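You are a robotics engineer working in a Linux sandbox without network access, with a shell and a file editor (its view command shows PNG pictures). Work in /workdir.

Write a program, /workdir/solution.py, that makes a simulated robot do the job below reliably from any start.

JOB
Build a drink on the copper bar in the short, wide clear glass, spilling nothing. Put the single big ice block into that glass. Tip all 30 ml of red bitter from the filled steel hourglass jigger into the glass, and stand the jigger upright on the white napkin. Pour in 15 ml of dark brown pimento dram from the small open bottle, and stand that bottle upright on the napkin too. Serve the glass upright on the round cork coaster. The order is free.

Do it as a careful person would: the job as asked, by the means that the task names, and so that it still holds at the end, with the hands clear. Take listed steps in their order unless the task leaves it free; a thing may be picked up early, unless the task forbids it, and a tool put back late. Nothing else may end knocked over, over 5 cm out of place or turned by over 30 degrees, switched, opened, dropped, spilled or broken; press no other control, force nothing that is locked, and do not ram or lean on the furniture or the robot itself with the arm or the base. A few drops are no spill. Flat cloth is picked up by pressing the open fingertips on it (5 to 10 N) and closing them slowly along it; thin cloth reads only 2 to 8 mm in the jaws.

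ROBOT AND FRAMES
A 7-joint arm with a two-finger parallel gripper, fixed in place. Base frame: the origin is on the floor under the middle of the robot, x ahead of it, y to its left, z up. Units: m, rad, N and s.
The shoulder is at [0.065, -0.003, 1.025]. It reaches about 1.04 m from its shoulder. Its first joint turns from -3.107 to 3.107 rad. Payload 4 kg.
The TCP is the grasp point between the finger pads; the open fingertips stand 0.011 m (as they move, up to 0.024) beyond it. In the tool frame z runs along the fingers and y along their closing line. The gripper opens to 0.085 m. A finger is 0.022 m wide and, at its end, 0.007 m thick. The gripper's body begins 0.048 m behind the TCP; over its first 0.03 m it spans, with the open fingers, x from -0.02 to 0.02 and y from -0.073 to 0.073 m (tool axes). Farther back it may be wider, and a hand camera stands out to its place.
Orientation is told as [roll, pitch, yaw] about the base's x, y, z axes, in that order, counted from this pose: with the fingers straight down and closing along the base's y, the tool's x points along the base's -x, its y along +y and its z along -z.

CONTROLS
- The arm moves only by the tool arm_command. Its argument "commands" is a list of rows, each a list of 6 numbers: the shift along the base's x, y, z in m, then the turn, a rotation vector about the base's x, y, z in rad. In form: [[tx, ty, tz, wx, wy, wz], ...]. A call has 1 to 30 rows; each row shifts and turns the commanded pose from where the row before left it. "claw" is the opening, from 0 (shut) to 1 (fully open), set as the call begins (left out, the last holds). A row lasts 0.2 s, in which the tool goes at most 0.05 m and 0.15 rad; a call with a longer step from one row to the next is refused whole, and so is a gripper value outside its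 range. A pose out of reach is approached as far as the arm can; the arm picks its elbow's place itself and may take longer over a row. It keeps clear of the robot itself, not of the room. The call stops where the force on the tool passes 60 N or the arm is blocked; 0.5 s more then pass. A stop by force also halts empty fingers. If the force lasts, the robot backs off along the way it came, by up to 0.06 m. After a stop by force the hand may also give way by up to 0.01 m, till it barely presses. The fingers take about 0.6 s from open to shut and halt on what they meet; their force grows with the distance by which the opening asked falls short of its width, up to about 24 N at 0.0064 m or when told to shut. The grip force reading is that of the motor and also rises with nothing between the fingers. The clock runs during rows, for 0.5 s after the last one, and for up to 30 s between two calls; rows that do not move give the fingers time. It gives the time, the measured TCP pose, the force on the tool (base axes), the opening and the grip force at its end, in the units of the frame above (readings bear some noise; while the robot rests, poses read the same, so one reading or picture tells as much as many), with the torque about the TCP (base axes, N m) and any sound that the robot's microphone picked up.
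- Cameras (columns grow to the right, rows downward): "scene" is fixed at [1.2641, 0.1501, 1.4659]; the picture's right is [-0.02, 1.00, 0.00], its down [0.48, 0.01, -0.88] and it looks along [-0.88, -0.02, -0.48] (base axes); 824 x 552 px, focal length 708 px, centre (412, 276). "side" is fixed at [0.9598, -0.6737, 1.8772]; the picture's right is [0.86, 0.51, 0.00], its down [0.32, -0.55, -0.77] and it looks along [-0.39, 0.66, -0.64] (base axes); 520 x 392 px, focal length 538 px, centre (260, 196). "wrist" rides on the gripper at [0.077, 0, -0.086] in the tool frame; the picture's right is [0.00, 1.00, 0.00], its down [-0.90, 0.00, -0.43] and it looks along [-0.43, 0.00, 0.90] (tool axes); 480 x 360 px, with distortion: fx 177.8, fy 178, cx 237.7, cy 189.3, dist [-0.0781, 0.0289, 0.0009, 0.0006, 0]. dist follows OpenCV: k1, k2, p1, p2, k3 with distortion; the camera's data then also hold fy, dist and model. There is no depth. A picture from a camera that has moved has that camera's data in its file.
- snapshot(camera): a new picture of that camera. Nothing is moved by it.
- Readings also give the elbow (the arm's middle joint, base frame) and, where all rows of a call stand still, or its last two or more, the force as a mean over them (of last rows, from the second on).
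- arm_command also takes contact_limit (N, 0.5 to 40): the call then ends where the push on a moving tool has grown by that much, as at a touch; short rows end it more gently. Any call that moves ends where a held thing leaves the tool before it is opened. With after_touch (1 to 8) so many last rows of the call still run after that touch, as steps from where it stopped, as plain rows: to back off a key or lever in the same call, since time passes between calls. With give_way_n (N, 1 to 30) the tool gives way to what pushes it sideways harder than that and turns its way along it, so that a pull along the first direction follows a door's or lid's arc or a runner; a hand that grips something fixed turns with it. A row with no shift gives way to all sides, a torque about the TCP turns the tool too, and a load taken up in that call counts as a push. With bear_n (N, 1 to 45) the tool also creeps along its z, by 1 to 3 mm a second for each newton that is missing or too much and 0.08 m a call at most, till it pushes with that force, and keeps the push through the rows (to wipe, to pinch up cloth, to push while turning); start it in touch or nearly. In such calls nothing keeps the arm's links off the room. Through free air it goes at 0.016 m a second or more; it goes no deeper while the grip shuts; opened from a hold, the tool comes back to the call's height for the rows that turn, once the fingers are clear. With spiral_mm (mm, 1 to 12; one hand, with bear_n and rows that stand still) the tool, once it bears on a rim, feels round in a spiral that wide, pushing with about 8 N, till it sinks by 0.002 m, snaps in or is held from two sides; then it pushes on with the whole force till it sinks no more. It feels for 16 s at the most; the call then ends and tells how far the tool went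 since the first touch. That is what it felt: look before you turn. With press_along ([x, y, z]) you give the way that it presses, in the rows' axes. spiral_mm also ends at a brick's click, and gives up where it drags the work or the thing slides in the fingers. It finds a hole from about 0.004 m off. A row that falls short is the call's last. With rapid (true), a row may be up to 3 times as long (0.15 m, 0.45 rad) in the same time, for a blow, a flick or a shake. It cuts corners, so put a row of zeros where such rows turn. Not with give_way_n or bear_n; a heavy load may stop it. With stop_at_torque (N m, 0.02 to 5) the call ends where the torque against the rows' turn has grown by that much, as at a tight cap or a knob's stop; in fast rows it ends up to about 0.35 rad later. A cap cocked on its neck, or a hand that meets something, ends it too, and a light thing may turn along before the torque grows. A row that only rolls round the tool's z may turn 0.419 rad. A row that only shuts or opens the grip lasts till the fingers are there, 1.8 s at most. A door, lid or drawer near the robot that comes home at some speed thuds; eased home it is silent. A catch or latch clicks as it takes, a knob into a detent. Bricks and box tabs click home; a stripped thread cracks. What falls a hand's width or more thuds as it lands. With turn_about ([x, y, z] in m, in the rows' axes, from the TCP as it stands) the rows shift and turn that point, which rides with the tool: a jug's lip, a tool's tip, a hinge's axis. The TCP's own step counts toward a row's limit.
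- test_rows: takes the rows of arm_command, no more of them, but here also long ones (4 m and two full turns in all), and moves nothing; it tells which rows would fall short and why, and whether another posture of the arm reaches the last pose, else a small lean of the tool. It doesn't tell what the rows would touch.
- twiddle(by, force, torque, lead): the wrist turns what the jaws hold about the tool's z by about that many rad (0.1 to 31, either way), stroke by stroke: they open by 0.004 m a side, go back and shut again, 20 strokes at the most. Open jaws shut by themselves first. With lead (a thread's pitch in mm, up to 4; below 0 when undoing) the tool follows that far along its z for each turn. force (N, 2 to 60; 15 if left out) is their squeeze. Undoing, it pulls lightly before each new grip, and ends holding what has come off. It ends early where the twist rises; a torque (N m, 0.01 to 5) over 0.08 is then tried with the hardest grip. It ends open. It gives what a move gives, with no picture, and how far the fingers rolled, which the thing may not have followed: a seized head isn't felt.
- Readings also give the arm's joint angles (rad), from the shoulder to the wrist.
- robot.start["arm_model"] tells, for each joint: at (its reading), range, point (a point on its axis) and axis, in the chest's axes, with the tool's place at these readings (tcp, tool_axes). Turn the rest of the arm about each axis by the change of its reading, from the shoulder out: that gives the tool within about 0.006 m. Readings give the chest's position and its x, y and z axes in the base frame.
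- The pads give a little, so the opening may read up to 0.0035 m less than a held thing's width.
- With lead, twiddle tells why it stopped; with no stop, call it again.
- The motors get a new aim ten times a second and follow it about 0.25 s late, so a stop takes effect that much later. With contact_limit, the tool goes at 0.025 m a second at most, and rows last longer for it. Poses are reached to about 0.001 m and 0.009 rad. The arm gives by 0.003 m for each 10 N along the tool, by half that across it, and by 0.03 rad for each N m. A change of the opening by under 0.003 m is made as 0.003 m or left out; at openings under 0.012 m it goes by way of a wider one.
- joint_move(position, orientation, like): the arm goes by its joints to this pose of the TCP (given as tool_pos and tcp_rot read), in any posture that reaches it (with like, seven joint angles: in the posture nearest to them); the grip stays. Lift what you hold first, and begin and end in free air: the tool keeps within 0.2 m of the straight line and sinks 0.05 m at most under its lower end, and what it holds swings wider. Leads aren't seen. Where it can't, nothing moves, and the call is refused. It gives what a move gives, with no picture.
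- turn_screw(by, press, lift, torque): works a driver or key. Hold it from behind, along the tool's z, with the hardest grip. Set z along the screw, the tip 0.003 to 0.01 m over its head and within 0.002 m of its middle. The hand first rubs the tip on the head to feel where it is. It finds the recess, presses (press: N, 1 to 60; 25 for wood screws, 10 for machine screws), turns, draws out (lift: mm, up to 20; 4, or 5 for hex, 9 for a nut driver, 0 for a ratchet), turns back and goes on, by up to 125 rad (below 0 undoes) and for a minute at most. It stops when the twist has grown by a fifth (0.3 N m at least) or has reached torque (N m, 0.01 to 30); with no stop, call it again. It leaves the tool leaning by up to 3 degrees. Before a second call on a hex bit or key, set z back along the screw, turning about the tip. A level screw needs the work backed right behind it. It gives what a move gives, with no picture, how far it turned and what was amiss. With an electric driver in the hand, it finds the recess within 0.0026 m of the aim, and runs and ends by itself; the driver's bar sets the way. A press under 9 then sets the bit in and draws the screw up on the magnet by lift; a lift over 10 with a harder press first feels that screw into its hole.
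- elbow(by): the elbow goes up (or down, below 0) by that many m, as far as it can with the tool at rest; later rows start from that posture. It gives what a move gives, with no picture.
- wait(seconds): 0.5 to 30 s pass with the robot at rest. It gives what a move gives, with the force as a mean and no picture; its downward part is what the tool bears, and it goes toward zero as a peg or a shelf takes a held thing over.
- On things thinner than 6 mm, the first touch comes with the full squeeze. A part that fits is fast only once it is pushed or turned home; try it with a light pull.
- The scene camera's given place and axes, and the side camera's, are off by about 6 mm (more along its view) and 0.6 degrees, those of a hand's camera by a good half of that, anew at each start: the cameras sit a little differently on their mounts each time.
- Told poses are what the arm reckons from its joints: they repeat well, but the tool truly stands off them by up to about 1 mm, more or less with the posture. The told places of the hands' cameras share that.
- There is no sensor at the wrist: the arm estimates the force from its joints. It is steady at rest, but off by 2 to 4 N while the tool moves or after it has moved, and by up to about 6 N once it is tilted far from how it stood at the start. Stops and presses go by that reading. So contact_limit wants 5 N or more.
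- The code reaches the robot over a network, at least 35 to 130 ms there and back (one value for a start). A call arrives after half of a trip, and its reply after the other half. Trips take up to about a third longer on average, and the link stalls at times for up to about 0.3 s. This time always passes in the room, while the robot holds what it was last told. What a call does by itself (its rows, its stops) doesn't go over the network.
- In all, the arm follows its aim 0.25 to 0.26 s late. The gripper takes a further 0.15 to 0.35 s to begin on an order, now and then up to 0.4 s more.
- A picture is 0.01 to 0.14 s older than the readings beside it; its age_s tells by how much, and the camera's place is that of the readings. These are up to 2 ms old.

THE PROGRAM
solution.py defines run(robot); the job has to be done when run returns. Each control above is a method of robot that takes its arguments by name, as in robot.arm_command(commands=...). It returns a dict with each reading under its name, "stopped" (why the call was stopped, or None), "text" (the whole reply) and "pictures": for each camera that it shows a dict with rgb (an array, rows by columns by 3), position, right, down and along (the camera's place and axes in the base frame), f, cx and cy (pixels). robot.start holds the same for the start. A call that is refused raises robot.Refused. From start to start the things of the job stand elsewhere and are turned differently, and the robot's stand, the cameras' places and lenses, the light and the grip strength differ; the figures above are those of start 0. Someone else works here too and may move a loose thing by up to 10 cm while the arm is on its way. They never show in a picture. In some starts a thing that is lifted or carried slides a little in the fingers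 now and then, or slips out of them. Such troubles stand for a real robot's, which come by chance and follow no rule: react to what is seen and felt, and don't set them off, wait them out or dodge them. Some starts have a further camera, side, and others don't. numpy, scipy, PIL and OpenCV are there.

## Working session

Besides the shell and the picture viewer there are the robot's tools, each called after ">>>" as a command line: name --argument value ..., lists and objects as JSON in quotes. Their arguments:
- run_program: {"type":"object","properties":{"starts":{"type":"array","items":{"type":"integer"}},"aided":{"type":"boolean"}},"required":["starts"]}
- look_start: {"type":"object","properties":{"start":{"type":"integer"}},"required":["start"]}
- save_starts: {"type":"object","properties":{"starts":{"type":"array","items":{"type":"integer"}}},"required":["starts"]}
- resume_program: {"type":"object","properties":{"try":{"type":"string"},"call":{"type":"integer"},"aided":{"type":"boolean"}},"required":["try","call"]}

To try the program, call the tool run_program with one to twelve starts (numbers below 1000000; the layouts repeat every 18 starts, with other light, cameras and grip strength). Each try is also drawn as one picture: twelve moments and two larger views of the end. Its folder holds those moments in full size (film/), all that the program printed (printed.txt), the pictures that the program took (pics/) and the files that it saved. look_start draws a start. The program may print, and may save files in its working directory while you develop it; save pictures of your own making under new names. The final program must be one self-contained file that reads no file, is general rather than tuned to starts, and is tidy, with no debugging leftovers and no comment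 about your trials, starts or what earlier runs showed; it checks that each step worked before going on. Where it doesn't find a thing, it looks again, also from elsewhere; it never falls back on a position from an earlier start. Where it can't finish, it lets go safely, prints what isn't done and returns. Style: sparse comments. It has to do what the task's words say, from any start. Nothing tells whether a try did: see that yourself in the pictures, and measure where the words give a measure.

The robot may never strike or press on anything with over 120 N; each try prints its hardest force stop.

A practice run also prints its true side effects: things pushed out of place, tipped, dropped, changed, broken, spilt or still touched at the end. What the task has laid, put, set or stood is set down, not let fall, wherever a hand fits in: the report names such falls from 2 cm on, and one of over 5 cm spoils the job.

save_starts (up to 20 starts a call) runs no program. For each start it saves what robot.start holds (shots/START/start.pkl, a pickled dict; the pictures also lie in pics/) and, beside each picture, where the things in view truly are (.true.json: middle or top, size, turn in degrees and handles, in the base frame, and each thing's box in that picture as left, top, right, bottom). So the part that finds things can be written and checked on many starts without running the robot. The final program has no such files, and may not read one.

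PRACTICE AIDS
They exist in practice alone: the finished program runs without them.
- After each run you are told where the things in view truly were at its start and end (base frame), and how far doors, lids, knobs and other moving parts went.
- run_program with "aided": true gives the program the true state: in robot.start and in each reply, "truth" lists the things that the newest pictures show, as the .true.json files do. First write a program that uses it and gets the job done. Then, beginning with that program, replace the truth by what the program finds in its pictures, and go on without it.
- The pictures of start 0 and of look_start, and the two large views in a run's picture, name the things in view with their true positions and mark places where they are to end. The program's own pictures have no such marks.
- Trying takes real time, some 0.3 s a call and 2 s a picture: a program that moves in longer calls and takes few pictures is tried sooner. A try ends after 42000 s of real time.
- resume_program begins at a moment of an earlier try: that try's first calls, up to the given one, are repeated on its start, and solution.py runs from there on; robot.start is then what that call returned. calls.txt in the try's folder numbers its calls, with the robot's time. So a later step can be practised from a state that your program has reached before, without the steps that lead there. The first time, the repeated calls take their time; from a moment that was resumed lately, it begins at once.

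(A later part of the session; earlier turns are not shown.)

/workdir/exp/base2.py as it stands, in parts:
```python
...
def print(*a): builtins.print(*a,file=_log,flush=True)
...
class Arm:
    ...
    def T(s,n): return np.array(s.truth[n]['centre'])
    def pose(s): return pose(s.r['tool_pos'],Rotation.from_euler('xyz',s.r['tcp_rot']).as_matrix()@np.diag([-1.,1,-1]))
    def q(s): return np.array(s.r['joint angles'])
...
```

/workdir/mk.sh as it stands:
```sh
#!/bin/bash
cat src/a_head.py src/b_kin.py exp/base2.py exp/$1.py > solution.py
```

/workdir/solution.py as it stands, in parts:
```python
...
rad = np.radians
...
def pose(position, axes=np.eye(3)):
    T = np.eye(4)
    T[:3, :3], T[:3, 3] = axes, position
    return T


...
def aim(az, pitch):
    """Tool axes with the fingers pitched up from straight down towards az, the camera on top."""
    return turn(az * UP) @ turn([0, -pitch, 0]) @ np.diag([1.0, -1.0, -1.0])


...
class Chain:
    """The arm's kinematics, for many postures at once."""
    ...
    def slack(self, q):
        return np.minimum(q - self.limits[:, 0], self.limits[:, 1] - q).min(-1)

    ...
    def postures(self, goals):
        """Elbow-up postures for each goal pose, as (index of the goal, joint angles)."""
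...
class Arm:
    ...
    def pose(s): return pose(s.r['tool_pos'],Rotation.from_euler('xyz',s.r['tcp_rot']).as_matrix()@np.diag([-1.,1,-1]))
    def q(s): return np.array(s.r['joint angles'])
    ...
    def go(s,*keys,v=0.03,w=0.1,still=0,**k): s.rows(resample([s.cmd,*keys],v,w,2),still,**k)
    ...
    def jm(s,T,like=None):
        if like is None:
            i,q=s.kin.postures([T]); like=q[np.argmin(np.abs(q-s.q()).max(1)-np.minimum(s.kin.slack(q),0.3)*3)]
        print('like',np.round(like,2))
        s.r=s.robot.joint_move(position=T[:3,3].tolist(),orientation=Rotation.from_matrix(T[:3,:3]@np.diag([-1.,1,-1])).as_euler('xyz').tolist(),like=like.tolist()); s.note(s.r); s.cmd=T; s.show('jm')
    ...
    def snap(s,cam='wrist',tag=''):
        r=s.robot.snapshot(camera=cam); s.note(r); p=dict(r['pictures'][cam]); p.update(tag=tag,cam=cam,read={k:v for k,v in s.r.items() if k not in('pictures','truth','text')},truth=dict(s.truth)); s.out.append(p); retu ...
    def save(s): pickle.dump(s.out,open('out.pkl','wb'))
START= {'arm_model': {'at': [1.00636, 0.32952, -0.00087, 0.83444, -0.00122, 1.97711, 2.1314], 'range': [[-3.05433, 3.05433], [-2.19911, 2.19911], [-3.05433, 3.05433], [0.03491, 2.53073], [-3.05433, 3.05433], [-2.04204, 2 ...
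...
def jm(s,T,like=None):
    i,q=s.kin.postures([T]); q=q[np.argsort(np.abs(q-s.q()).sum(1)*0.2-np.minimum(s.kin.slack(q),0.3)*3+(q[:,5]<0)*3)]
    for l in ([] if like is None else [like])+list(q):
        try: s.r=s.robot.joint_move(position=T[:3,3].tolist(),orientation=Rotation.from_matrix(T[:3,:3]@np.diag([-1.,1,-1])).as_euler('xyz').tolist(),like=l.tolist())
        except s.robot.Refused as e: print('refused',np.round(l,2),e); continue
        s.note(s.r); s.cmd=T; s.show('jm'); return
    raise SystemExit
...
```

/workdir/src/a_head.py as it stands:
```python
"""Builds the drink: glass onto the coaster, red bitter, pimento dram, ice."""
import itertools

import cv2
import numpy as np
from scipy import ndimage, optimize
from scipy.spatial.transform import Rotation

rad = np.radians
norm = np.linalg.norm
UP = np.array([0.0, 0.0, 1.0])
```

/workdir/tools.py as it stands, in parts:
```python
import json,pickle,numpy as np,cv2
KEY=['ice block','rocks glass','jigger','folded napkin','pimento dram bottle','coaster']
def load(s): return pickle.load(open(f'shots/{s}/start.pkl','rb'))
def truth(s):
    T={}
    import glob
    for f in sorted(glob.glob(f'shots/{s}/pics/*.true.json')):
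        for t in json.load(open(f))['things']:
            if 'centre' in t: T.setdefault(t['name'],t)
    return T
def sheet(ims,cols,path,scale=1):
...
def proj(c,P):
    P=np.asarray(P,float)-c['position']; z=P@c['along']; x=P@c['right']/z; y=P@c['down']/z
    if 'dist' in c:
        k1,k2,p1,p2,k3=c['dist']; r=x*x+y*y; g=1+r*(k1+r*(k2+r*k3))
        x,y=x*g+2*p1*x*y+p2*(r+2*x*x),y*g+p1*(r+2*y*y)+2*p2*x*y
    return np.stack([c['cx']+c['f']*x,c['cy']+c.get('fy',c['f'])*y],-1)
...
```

View /workdir/v/a.png

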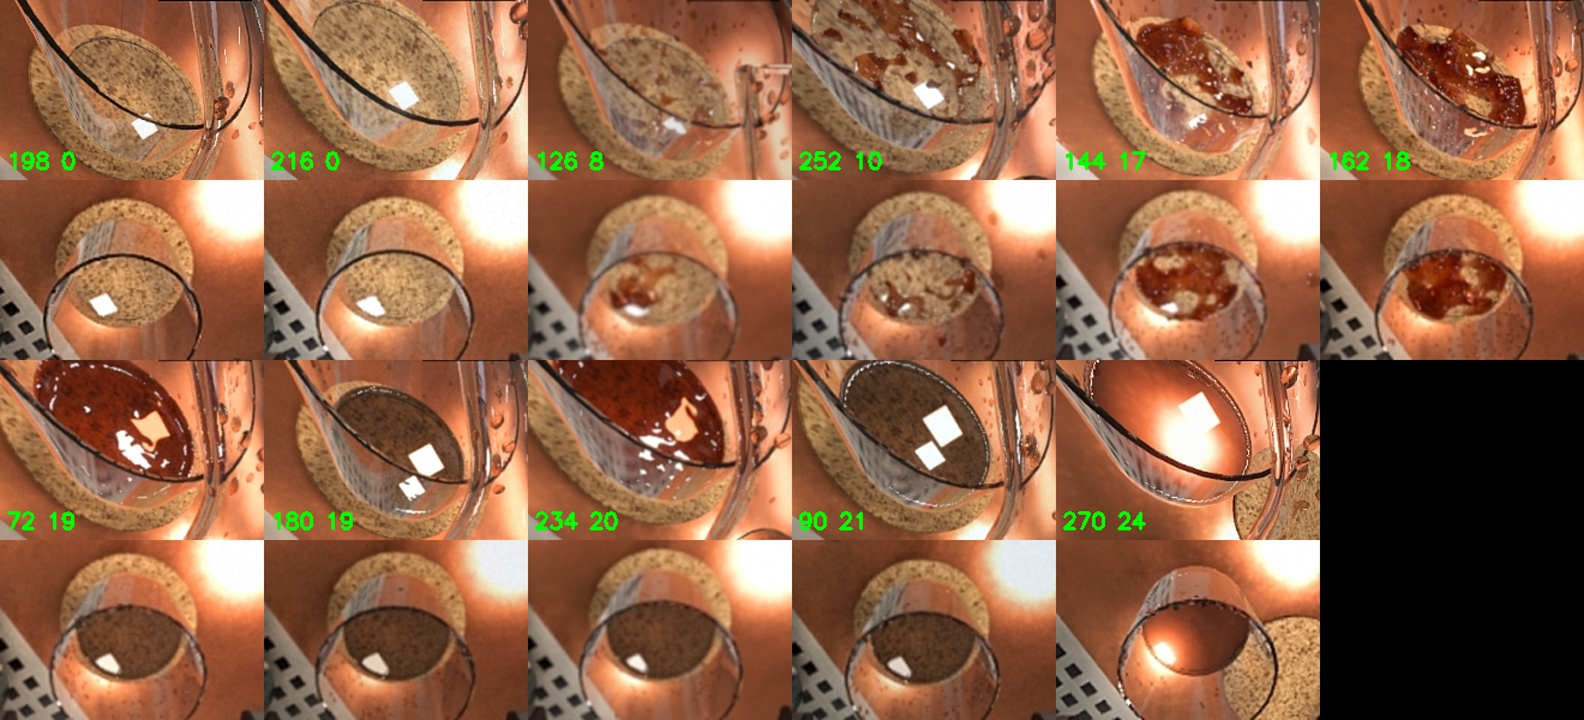

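```bash
cd /workdir; cat > /tmp/c.py <<'E'
import sys; sys.path.insert(0,'/workdir')
from tools import *
V={198:0,216:0,126:8,252:10,144:17,162:18,72:19,180:19,234:20,90:21}
LIN=(np.arange(256)/255.)**2.2
xx,yy=np.mgrid[-.05:.05:.001,-.05:.05:.001]; rr=np.hypot(xx,yy)
def rect(o,g,z):
    uv=proj(o,np.stack([g[0]+xx,g[1]+yy,z+0*xx],-1)).astype(np.float32)
    im=cv2.remap(cv2.GaussianBlur(LIN[o['rgb']].astype(np.float32),(0,0),1.2),uv[...,0],uv[...,1],cv2.INTER_LINEAR)
    ok=(uv[...,1]>4)&(uv[...,0]>0)&(np.abs(uv[...,0]-238)>52)
    return im,ok
rows=[]
for s,v in V.items():
    O=pickle.load(open(f'runs/017_start{s}/out.pkl','rb'))
    W=[o for o in O if o['cam']=='wrist']; tags=[o['tag'] for o in W]; i0=tags.index(84); i1=tags.index('settled')
    g=W[i0]['truth']['rocks glass']['centre']
    ref=None; out=[]; ims=[]
    for o in W[i0:i1+1]:
        im,ok=rect(o,g,0.965); e=np.median(LIN[o['rgb'][:300:3,::3,1]])
        c,okc=rect(o,g,0.951); ring=okc&(rr>.042)&(rr<.048)
        G=im[...,1]/e; m=ok&(rr<.032)
        if ref is None: ref=np.median(G[m])
        out.append(f"{o['tag']}:{100*(G[m]<0.45*ref).mean():.0f}")
        ims.append((255*np.clip(im*m[...,None]/e/ref*0.3,0,1)**(1/2.2)).astype(np.uint8)[15:85,15:85])
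    print(s,v,' '.join(out[-20:]))
    rows+=([ims[0]*0]*16+ims)[-16:]
sheet(rows,16,'v/a.png',1.4)
E
python /tmp/c.py
```

```text
198 0 87.8:0 87.8:0 87.8:0 87.8:0 87.8:0 87.8:0 87.8:0 87.8:0 87.8:0 87.8:0 87.8:0 87.8:0 87.8:0 88.4:0 88.4:0 88.4:0 88.4:0 89.0:0 back:6 settled:7
216 0 86.0:2 87.0:1 87.6:0 88.2:0 88.2:0 88.8:0 88.8:0 88.8:0 89.4:0 89.4:0 89.4:0 89.4:0 89.4:0 90.0:0 90.6:0 90.6:0 90.6:0 90.6:0 back:10 settled:10
126 8 88.2:5 88.8:5 89.4:5 89.4:5 89.4:5 89.4:5 90.0:4 90.0:5 90.0:5 90.6:4 90.6:4 90.6:4 91.2:4 91.2:4 91.8:4 92.4:7 92.4:7 92.4:29 back:12 settled:14
252 10 87.2:0 87.8:2 87.8:2 87.8:7 87.8:10 87.8:7 87.8:4 87.8:7 87.8:2 87.8:1 87.8:3 87.8:9 88.4:4 88.4:3 88.4:7 88.4:12 88.4:14 88.4:53 back:38 settled:33
144 17 90.6:7 90.6:8 90.6:8 90.6:6 91.2:9 91.2:8 91.2:6 91.2:15 91.8:11 91.8:31 91.8:20 91.8:42 91.8:37 91.8:55 91.8:47 91.8:54 91.8:54 91.8:62 back:64 settled:60
162 18 87.0:7 87.0:9 87.6:9 87.6:8 87.6:9 87.6:9 87.6:9 87.6:6 88.2:8 88.2:17 88.2:19 88.2:17 88.8:21 88.8:37 88.8:50 88.8:55 88.8:81 88.8:82 back:72 settled:67
72 19 89.4:0 89.4:0 89.4:2 89.4:1 89.4:2 89.4:1 89.4:6 90.0:4 90.0:3 90.0:6 90.6:6 90.6:11 90.6:13 91.2:3 91.2:66 91.2:84 91.2:78 91.2:97 back:85 settled:74
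180 19 88.8:5 88.8:6 88.8:6 89.4:5 89.4:7 89.4:8 89.4:5 90.0:8 90.0:12 90.0:29 90.0:16 90.0:17 90.6:55 90.6:44 90.6:36 90.6:69 90.6:87 90.6:87 back:71 settled:68
234 20 84:7 85.0:7 86.0:7 86.0:7 87.0:6 87.6:6 88.2:6 88.2:6 88.8:6 89.4:5 90.0:6 90.6:5 91.2:20 91.2:92 back:71 settled:63
90 21 89.4:4 89.4:11 89.4:9 89.4:2 89.4:1 90.0:4 90.0:7 90.0:5 90.0:1 90.6:13 90.6:28 90.6:71 90.6:77 90.6:73 90.6:77 90.6:73 90.6:99 90.6:97 back:75 settled:75
```

View /workdir/v/a.png

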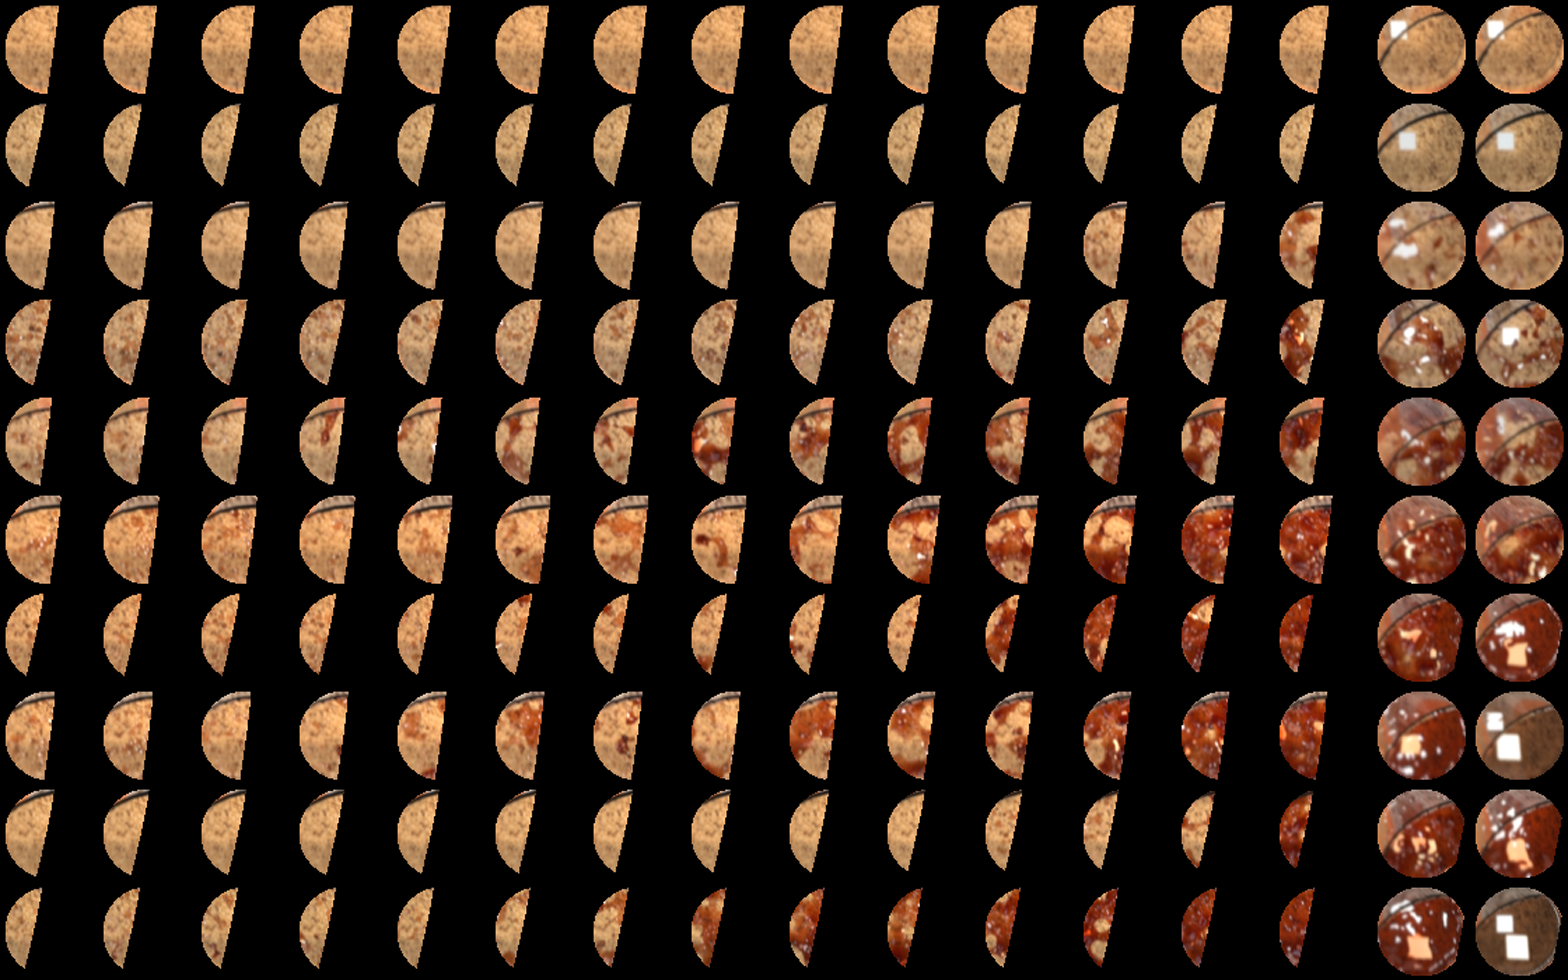

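```bash
cd /workdir; cat > /tmp/c.py <<'E'
import sys; sys.path.insert(0,'/workdir')
from tools import *
from scipy.spatial.transform import Rotation
np.set_printoptions(precision=1,suppress=True)
O=pickle.load(open(f'runs/017_start270/out.pkl','rb')); last=None
for o in O:
    c=o['truth']['coaster']['centre']
    if c!=last or o['read']['t']<30: print(o['tag'],o['cam'],o['read']['t'],o['read']['tool_pos'],c)
    last=c
for s in (72,90,108,126,144,162,180,198,216,234,252,270):
    O=pickle.load(open(f'runs/017_start{s}/out.pkl','rb')); W=[o for o in O if o['cam']=='wrist']; tags=[o['tag'] for o in W]
    al=70 if s//18%12<6 else 77; out=[]; last=None
    for o in W[tags.index('grip'):tags.index('settled')+1]:
        r=o['read']; R=Rotation.from_euler('xyz',r['tcp_rot']).as_matrix()@np.diag([-1.,1,-1]); b=o['truth']['pimento dram bottle']
        d=R.T@(np.array(b['centre'])-r['tool_pos'])*1e3; ax=R@[np.sin(np.radians(al)),0,-np.cos(np.radians(al))]; lag=b['tilt']-np.degrees(np.arccos(ax[2]))
        v=np.r_[d[0],d[2],lag]
        if last is None or np.abs(v-last).max()>1.8: out.append(f"{o['tag']}@{r['t']}:{v} w{r['width']}"); last=v
    print(s,al,' | '.join(out))
E
python /tmp/c.py
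```

```text
start scene 0.0 [0.3522, 0.1325, 1.2704] [0.52, 0.02, 0.948]
 wrist 3.3 [0.4208, 0.1622, 1.1896] [0.52, 0.02, 0.948]
 wrist 5.4 [0.421, 0.1618, 1.07] [0.52, 0.02, 0.948]
 wrist 9.7 [0.4209, 0.1618, 1.0048] [0.52, 0.02, 0.948]
 wrist 14.1 [0.5201, 0.0198, 1.026] [0.542, -0.048, 0.948]
empty wrist 21.4 [0.5419, -0.0479, 1.2265] [0.567, -0.111, 0.948]
empty scene 21.4 [0.5419, -0.0479, 1.2265] [0.567, -0.111, 0.948]
 wrist 27.0 [0.4342, -0.198, 1.2217] [0.567, -0.111, 0.948]
pre wrist 29.7 [0.434, -0.1976, 1.0317] [0.567, -0.111, 0.948]
72 70 grip@33.9:[26.5 -5.4 -0.2] w0.0787
90 70 grip@33.4:[26.2 -5.5 -0.1] w0.0792
108 77 grip@46.3:[26.9 -2.1 -0.1] w0.0792
126 77 grip@37.0:[26.3 -2.6 -0.1] w0.0792 | 30@40.2:[ 0.2  3.9 -1.9] w0.0775
144 77 grip@35.4:[26.9 -1.7 -0.3] w0.0792
162 77 grip@45.2:[26.6 -1.8 -0. ] w0.0792 | 88.2@73.4:[25.7  0.1 -0.1] w0.0785
180 77 grip@32.7:[26.5 -2.2 -0.2] w0.0792
198 77 grip@32.6:[27.  -2.5 -0.3] w0.0792
216 70 grip@37.0:[26.3 -4.9 -0.2] w0.0792
234 70 grip@33.8:[26.7 -5.3 -0.2] w0.0792
252 70 grip@37.2:[27.  -5.4 -0.1] w0.0792
270 70 grip@34.7:[27.1 -4.5 -0.3] w0.0788 | 86.0@45.2:[25.3 -2.5 -0.1] w0.0785
```

```bash
cd /workdir; cat exp/e2.py | head -30; ls runs/004_start0/pics runs/005_start7/pics | grep png | head -60; python - <<'E'
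from tools import *
for s in range(18):
    st=load(s); T=truth(s)
    print(s,np.round(st['tool_pos'],2),np.round(st['tcp_rot'],1),'|',' '.join(f"{k.split()[-1][:3]}({T[k]['centre'][0]:.2f},{T[k]['centre'][1]:.2f})" for k in KEY if k in T),'| tin',T.get('mixing tin',{}).get('centre'),list(st['pictures']))
E
```

```text
def run(robot):
    a=Arm(robot)
    g=a.T('rocks glass'); c=a.T('coaster'); j=a.T('jigger'); n=a.T('folded napkin'); b=a.T('pimento dram bottle')
    a.go([0.36,0.2,1.2],ori(D(100),0))
    R=ori(D(90),0)
    a.go([g[0],g[1],1.1],R); a.go([g[0],g[1],1.005],R,v=0.015,still=2); a.grip(0); a.snap()
    a.go([g[0],g[1],1.08]); a.go([c[0],c[1],1.08]); a.go([c[0],c[1],1.025])
    a.go([c[0],c[1],1.0],v=0.005,contact_limit=6); a.grip(1); a.go([c[0],c[1],1.18]); a.snap('scene','empty');a.snap('side')
    g=a.T('rocks glass'); print(a.truth['rocks glass'])
    R=ori(D(15),D(55)); zg=0.05; p=np.r_[j[:2],Z+zg]
    a.go(p+[0,0,0.15],R); a.go(p-R[:,2]*0.06+[0,0,0.04],R); a.snap(); a.go(p,R,v=0.015,still=2); a.grip(0); a.snap()
    a.go(p+[0,0,0.13],v=0.02); a.snap(); print(a.truth['jigger'])
    az=D(75)
    P=lambda t:pour_pose(JIG,zg,D(55),az,D(t),g,0.012,Z+0.089)
    p0,R0_=P(20)
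    a.go([p0[0],p0[1],Z+0.18],ori(az,D(55)),v=0.025,w=0.08); a.go(*P(20),v=0.02,w=0.05)
    a.rows([P(t) for t in np.arange(22,41,2)]); a.snap('scene');a.snap()
    for t0 in (40,50,60,70,80,90):
        a.rows([P(t) for t in np.arange(t0+1,t0+11,1)]); a.snap('scene',t0+10);a.snap('wrist',t0+10)
    a.rows([],10); a.snap('scene');a.snap()
    a.rows([P(t) for t in np.arange(96,19,-4)])
    a.go([p0[0],p0[1],Z+0.18],ori(az,D(55)))
    q=np.r_[n[:2]+[0.02,0.05],Z+0.006+zg]
    a.go(q+[0,0,0.12],ori(D(60),D(55))); a.go(q+[0,0,0.012]); a.go(q-[0,0,0.01],v=0.004,contact_limit=5); a.grip(1)
    a.go(q-a.cmd[1][:,2]*0.06+[0,0,0.03]); a.go(a.cmd[0]+[0,0,0.12]); a.snap('scene'); print(a.truth['jigger'])
    for al in (50,65):
        R=ori(D(-60),D(al)); a.go([0.5,0.15,1.18],R); 
    R=ori(D(-90),D(70)); a.go(np.r_[g[:2],Z]+[0,0.09,0.06],R,still=2); a.snap('wrist','level')
    a.go(a.cmd[0]+[0,0,0.15])
    a.save()
000_scene.png
000_side.png
000_wrist.png
006_wrist.png
015_scene.png
016_side.png
020_wrist.png
024_wrist.png
026_wrist.png
032_scene.png
033_wrist.png
035_scene.png
036_wrist.png
038_scene.png
039_wrist.png
041_scene.png
042_wrist.png
044_scene.png
045_wrist.png
047_scene.png
048_wrist.png
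050_scene.png
051_wrist.png
053_scene.png
054_wrist.png
066_scene.png
071_wrist.png
000_scene.png
000_side.png
000_wrist.png
0 [0.29 0.36 1.24] [ 0.  0. -0.] | blo(0.70,0.17) gla(0.42,0.16) jig(0.38,0.30) nap(0.63,0.43) bot(0.49,-0.18) coa(0.52,0.02) | tin None ['scene', 'wrist', 'side']
1 [ 0.37 -0.09  1.24] [0. 0. 0.] | blo(0.61,0.09) gla(0.47,0.11) jig(0.43,0.26) nap(0.69,0.40) bot(0.54,-0.22) coa(0.58,-0.02) | tin [0.428, -0.003, 1.009] ['scene', 'wrist', 'side']
2 [0.29 0.24 1.24] [0. 0. 0.] | blo(0.65,0.03) gla(0.50,0.02) jig(0.47,0.24) nap(0.76,0.25) bot(0.60,-0.33) coa(0.63,-0.07) | tin [0.478, -0.053, 1.009] ['scene', 'wrist', 'side']
3 [0.38 0.01 1.26] [ 0. -0. -0.] | blo(0.57,0.12) gla(0.47,0.16) jig(0.40,0.28) nap(0.70,0.33) bot(0.55,-0.26) coa(0.56,0.02) | tin [0.428, 0.047, 1.009] ['scene', 'wrist', 'side']
4 [0.36 0.12 1.24] [-0. -0.  0.] | blo(0.70,0.13) gla(0.46,0.20) jig(0.52,0.28) nap(0.69,0.33) bot(0.54,-0.26) coa(0.57,0.07) | tin [0.428, -0.003, 1.009] ['scene', 'wrist', 'side']
5 [0.37 0.06 1.24] [ 0. -0.  0.] | blo(0.57,0.03) gla(0.47,0.06) jig(0.41,0.23) nap(0.70,0.24) bot(0.55,-0.20) coa(0.58,-0.07) | tin [0.428, -0.053, 1.009] ['scene', 'wrist', 'side']
6 [0.36 0.1  1.24] [0. 0. 0.] | blo(0.58,0.15) gla(0.45,0.20) jig(0.47,0.33) nap(0.69,0.35) bot(0.53,-0.13) coa(0.59,0.05) | tin [0.428, 0.046, 1.009] ['scene', 'wrist', 'side']
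7 [ 0.36 -0.11  1.24] [0. 0. 0.] | blo(0.69,0.14) gla(0.42,0.17) jig(0.41,0.34) nap(0.62,0.34) bot(0.50,-0.18) coa(0.50,-0.04) | tin [0.378, -0.004, 1.009] ['scene', 'wrist', 'side']
8 [ 0.38 -0.01  1.24] [0. 0. 0.] | blo(0.62,0.17) gla(0.47,0.16) jig(0.47,0.32) nap(0.68,0.39) bot(0.54,-0.16) coa(0.58,-0.04) | tin [0.428, 0.047, 1.009] ['scene', 'wrist', 'side']
9 [0.27 0.26 1.26] [ 0. -0.  0.] | blo(0.56,0.04) gla(0.53,0.13) jig(0.44,0.19) nap(0.68,0.34) bot(0.56,-0.34) coa(0.58,-0.13) | tin [0.428, -0.054, 1.009] ['scene', 'wrist', 'side']
10 [0.37 0.04 1.24] [ 0. -0.  0.] | blo(0.59,0.14) gla(0.46,0.18) jig(0.47,0.30) nap(0.67,0.35) bot(0.55,-0.14) coa(0.56,0.01) | tin [0.428, 0.046, 1.009] ['scene', 'wrist', 'side']
11 [0.36 0.1  1.24] [ 0. -0.  0.] | blo(0.55,0.08) gla(0.42,0.11) jig(0.35,0.12) nap(0.64,0.30) bot(0.50,-0.15) coa(0.53,-0.02) | tin [0.378, -0.004, 1.009] ['scene', 'wrist', 'side']
12 [ 0.31 -0.21  1.26] [0. 0. 0.] | blo(0.60,0.06) gla(0.47,0.06) jig(0.40,0.18) nap(0.69,0.28) bot(0.55,-0.20) coa(0.58,-0.07) | tin [0.428, -0.054, 1.009] ['scene', 'wrist', 'side']
13 [ 0.38 -0.01  1.24] [ 0.  0. -0.] | blo(0.53,0.13) gla(0.41,0.27) jig(0.31,0.33) nap(0.65,0.46) bot(0.47,-0.33) coa(0.53,0.03) | tin [0.378, 0.046, 1.009] ['scene', 'wrist', 'side']
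14 [0.37 0.08 1.24] [ 0. -0. -0.] | blo(0.65,0.13) gla(0.52,0.16) jig(0.46,0.31) nap(0.73,0.38) bot(0.60,-0.13) coa(0.63,0.03) | tin [0.478, 0.046, 1.009] ['scene', 'wrist', 'side']
15 [0.38 0.01 1.26] [ 0. -0. -0.] | blo(0.56,0.11) gla(0.47,0.11) jig(0.47,0.21) nap(0.68,0.41) bot(0.54,-0.21) coa(0.58,-0.02) | tin [0.428, -0.003, 1.009] ['scene', 'wrist', 'side']
16 [0.37 0.06 1.24] [ 0. -0. -0.] | blo(0.61,0.12) gla(0.52,0.16) jig(0.45,0.22) nap(0.74,0.32) bot(0.59,-0.17) coa(0.62,0.01) | tin [0.478, 0.047, 1.009] ['scene', 'wrist', 'side']
17 [0.35 0.15 1.26] [ 0. -0.  0.] | blo(0.68,0.09) gla(0.52,0.06) jig(0.45,0.26) nap(0.72,0.27) bot(0.58,-0.36) coa(0.60,-0.13) | tin [0.478, -0.053, 1.009] ['scene', 'wrist', 'side']
```

```bash
cd /workdir; cat > exp/e13.py <<'E'
def views():
    V=[]
    def polar(r,a,z,p,da=0): V.append(pose([0.065+r*np.cos(rad(a)),r*np.sin(rad(a)),z],aim(rad(a+da),rad(p))))
    for a in (-45,-22,0,22,45,65): polar(0.33,a,1.34,28)
    for a in (52,35,17,0,-17,-35): polar(0.50,a,1.33,24)
    for a in (-30,-10,10,28,42): polar(0.68,a,1.34,42)
    for a in (45,20,-5): polar(0.42,a,1.33,50,70)
    for a in (-30,-5,20): polar(0.42,a,1.33,50,-70)
    for a in (45,22,0,-22): polar(0.36,a,1.21,25)
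    for a in (-15,5,25): polar(0.55,a,1.2,0)
    for a in (30,10,-10): polar(0.48,a,1.2,0,120)
    for a in (-10,10,30): polar(0.48,a,1.2,0,-120)
    return V
def run(robot):
    a=Arm(robot); a.verbose=False; t0=time.time()
    for c,p in robot.start['pictures'].items(): a.out.append(dict(p,tag='start',cam=c,read={},truth=dict(a.truth)))
    for k,T in enumerate(views()):
        a.jm(T); a.rows([],1); a.snap('wrist',k)
    for n,z in (('pimento dram bottle',1.21),('coaster',1.15),('ice block',1.15),('rocks glass',1.15),('jigger',1.17)):
        p=a.T(n); az=np.arctan2(p[1],p[0])
        if n=='jigger' and p[1]>0.3: z=1.19
        a.jm(pose([p[0],p[1],1.22],aim(az,0))); a.go(pose([p[0],p[1],z],aim(az,0)),still=1); a.snap('wrist',n); a.go(pose([p[0],p[1],1.22],aim(az,0)))
    print(time.time()-t0); a.save()
E
./mk.sh e13; cat > /tmp/chk.py <<'E'
import sys; sys.path.insert(0,'/workdir')
import os; os.chdir('/tmp')
from solution import *
import builtins
k=Chain(START); V=views(); i,q=k.postures(V)
builtins.print([round(k.slack(q[(i==n)&(q[:,5]>0)]).max(initial=-1),2) for n in range(len(V))])
E
python /tmp/chk.py
```

```text
[np.float64(0.37), np.float64(0.37), np.float64(0.37), np.float64(0.37), np.float64(0.37), np.float64(0.37), np.float64(0.26), np.float64(0.26), np.float64(0.26), np.float64(0.26), np.float64(0.26), np.float64(0.26), np.float64(0.33), np.float64(0.33), np.float64(0.33), np.float64(0.33), np.float64(0.34), np.float64(0.29), np.float64(0.29), np.float64(0.3), np.float64(0.29), np.float64(0.29), np.float64(0.29), np.float64(0.74), np.float64(0.74), np.float64(0.74), np.float64(0.74), np.float64(-1.0), np.float64(-1.0), np.float64(-1.0), np.float64(0.12), np.float64(0.12), np.float64(0.12), np.float64(0.12), np.float64(0.12), np.float64(0.12)]
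```

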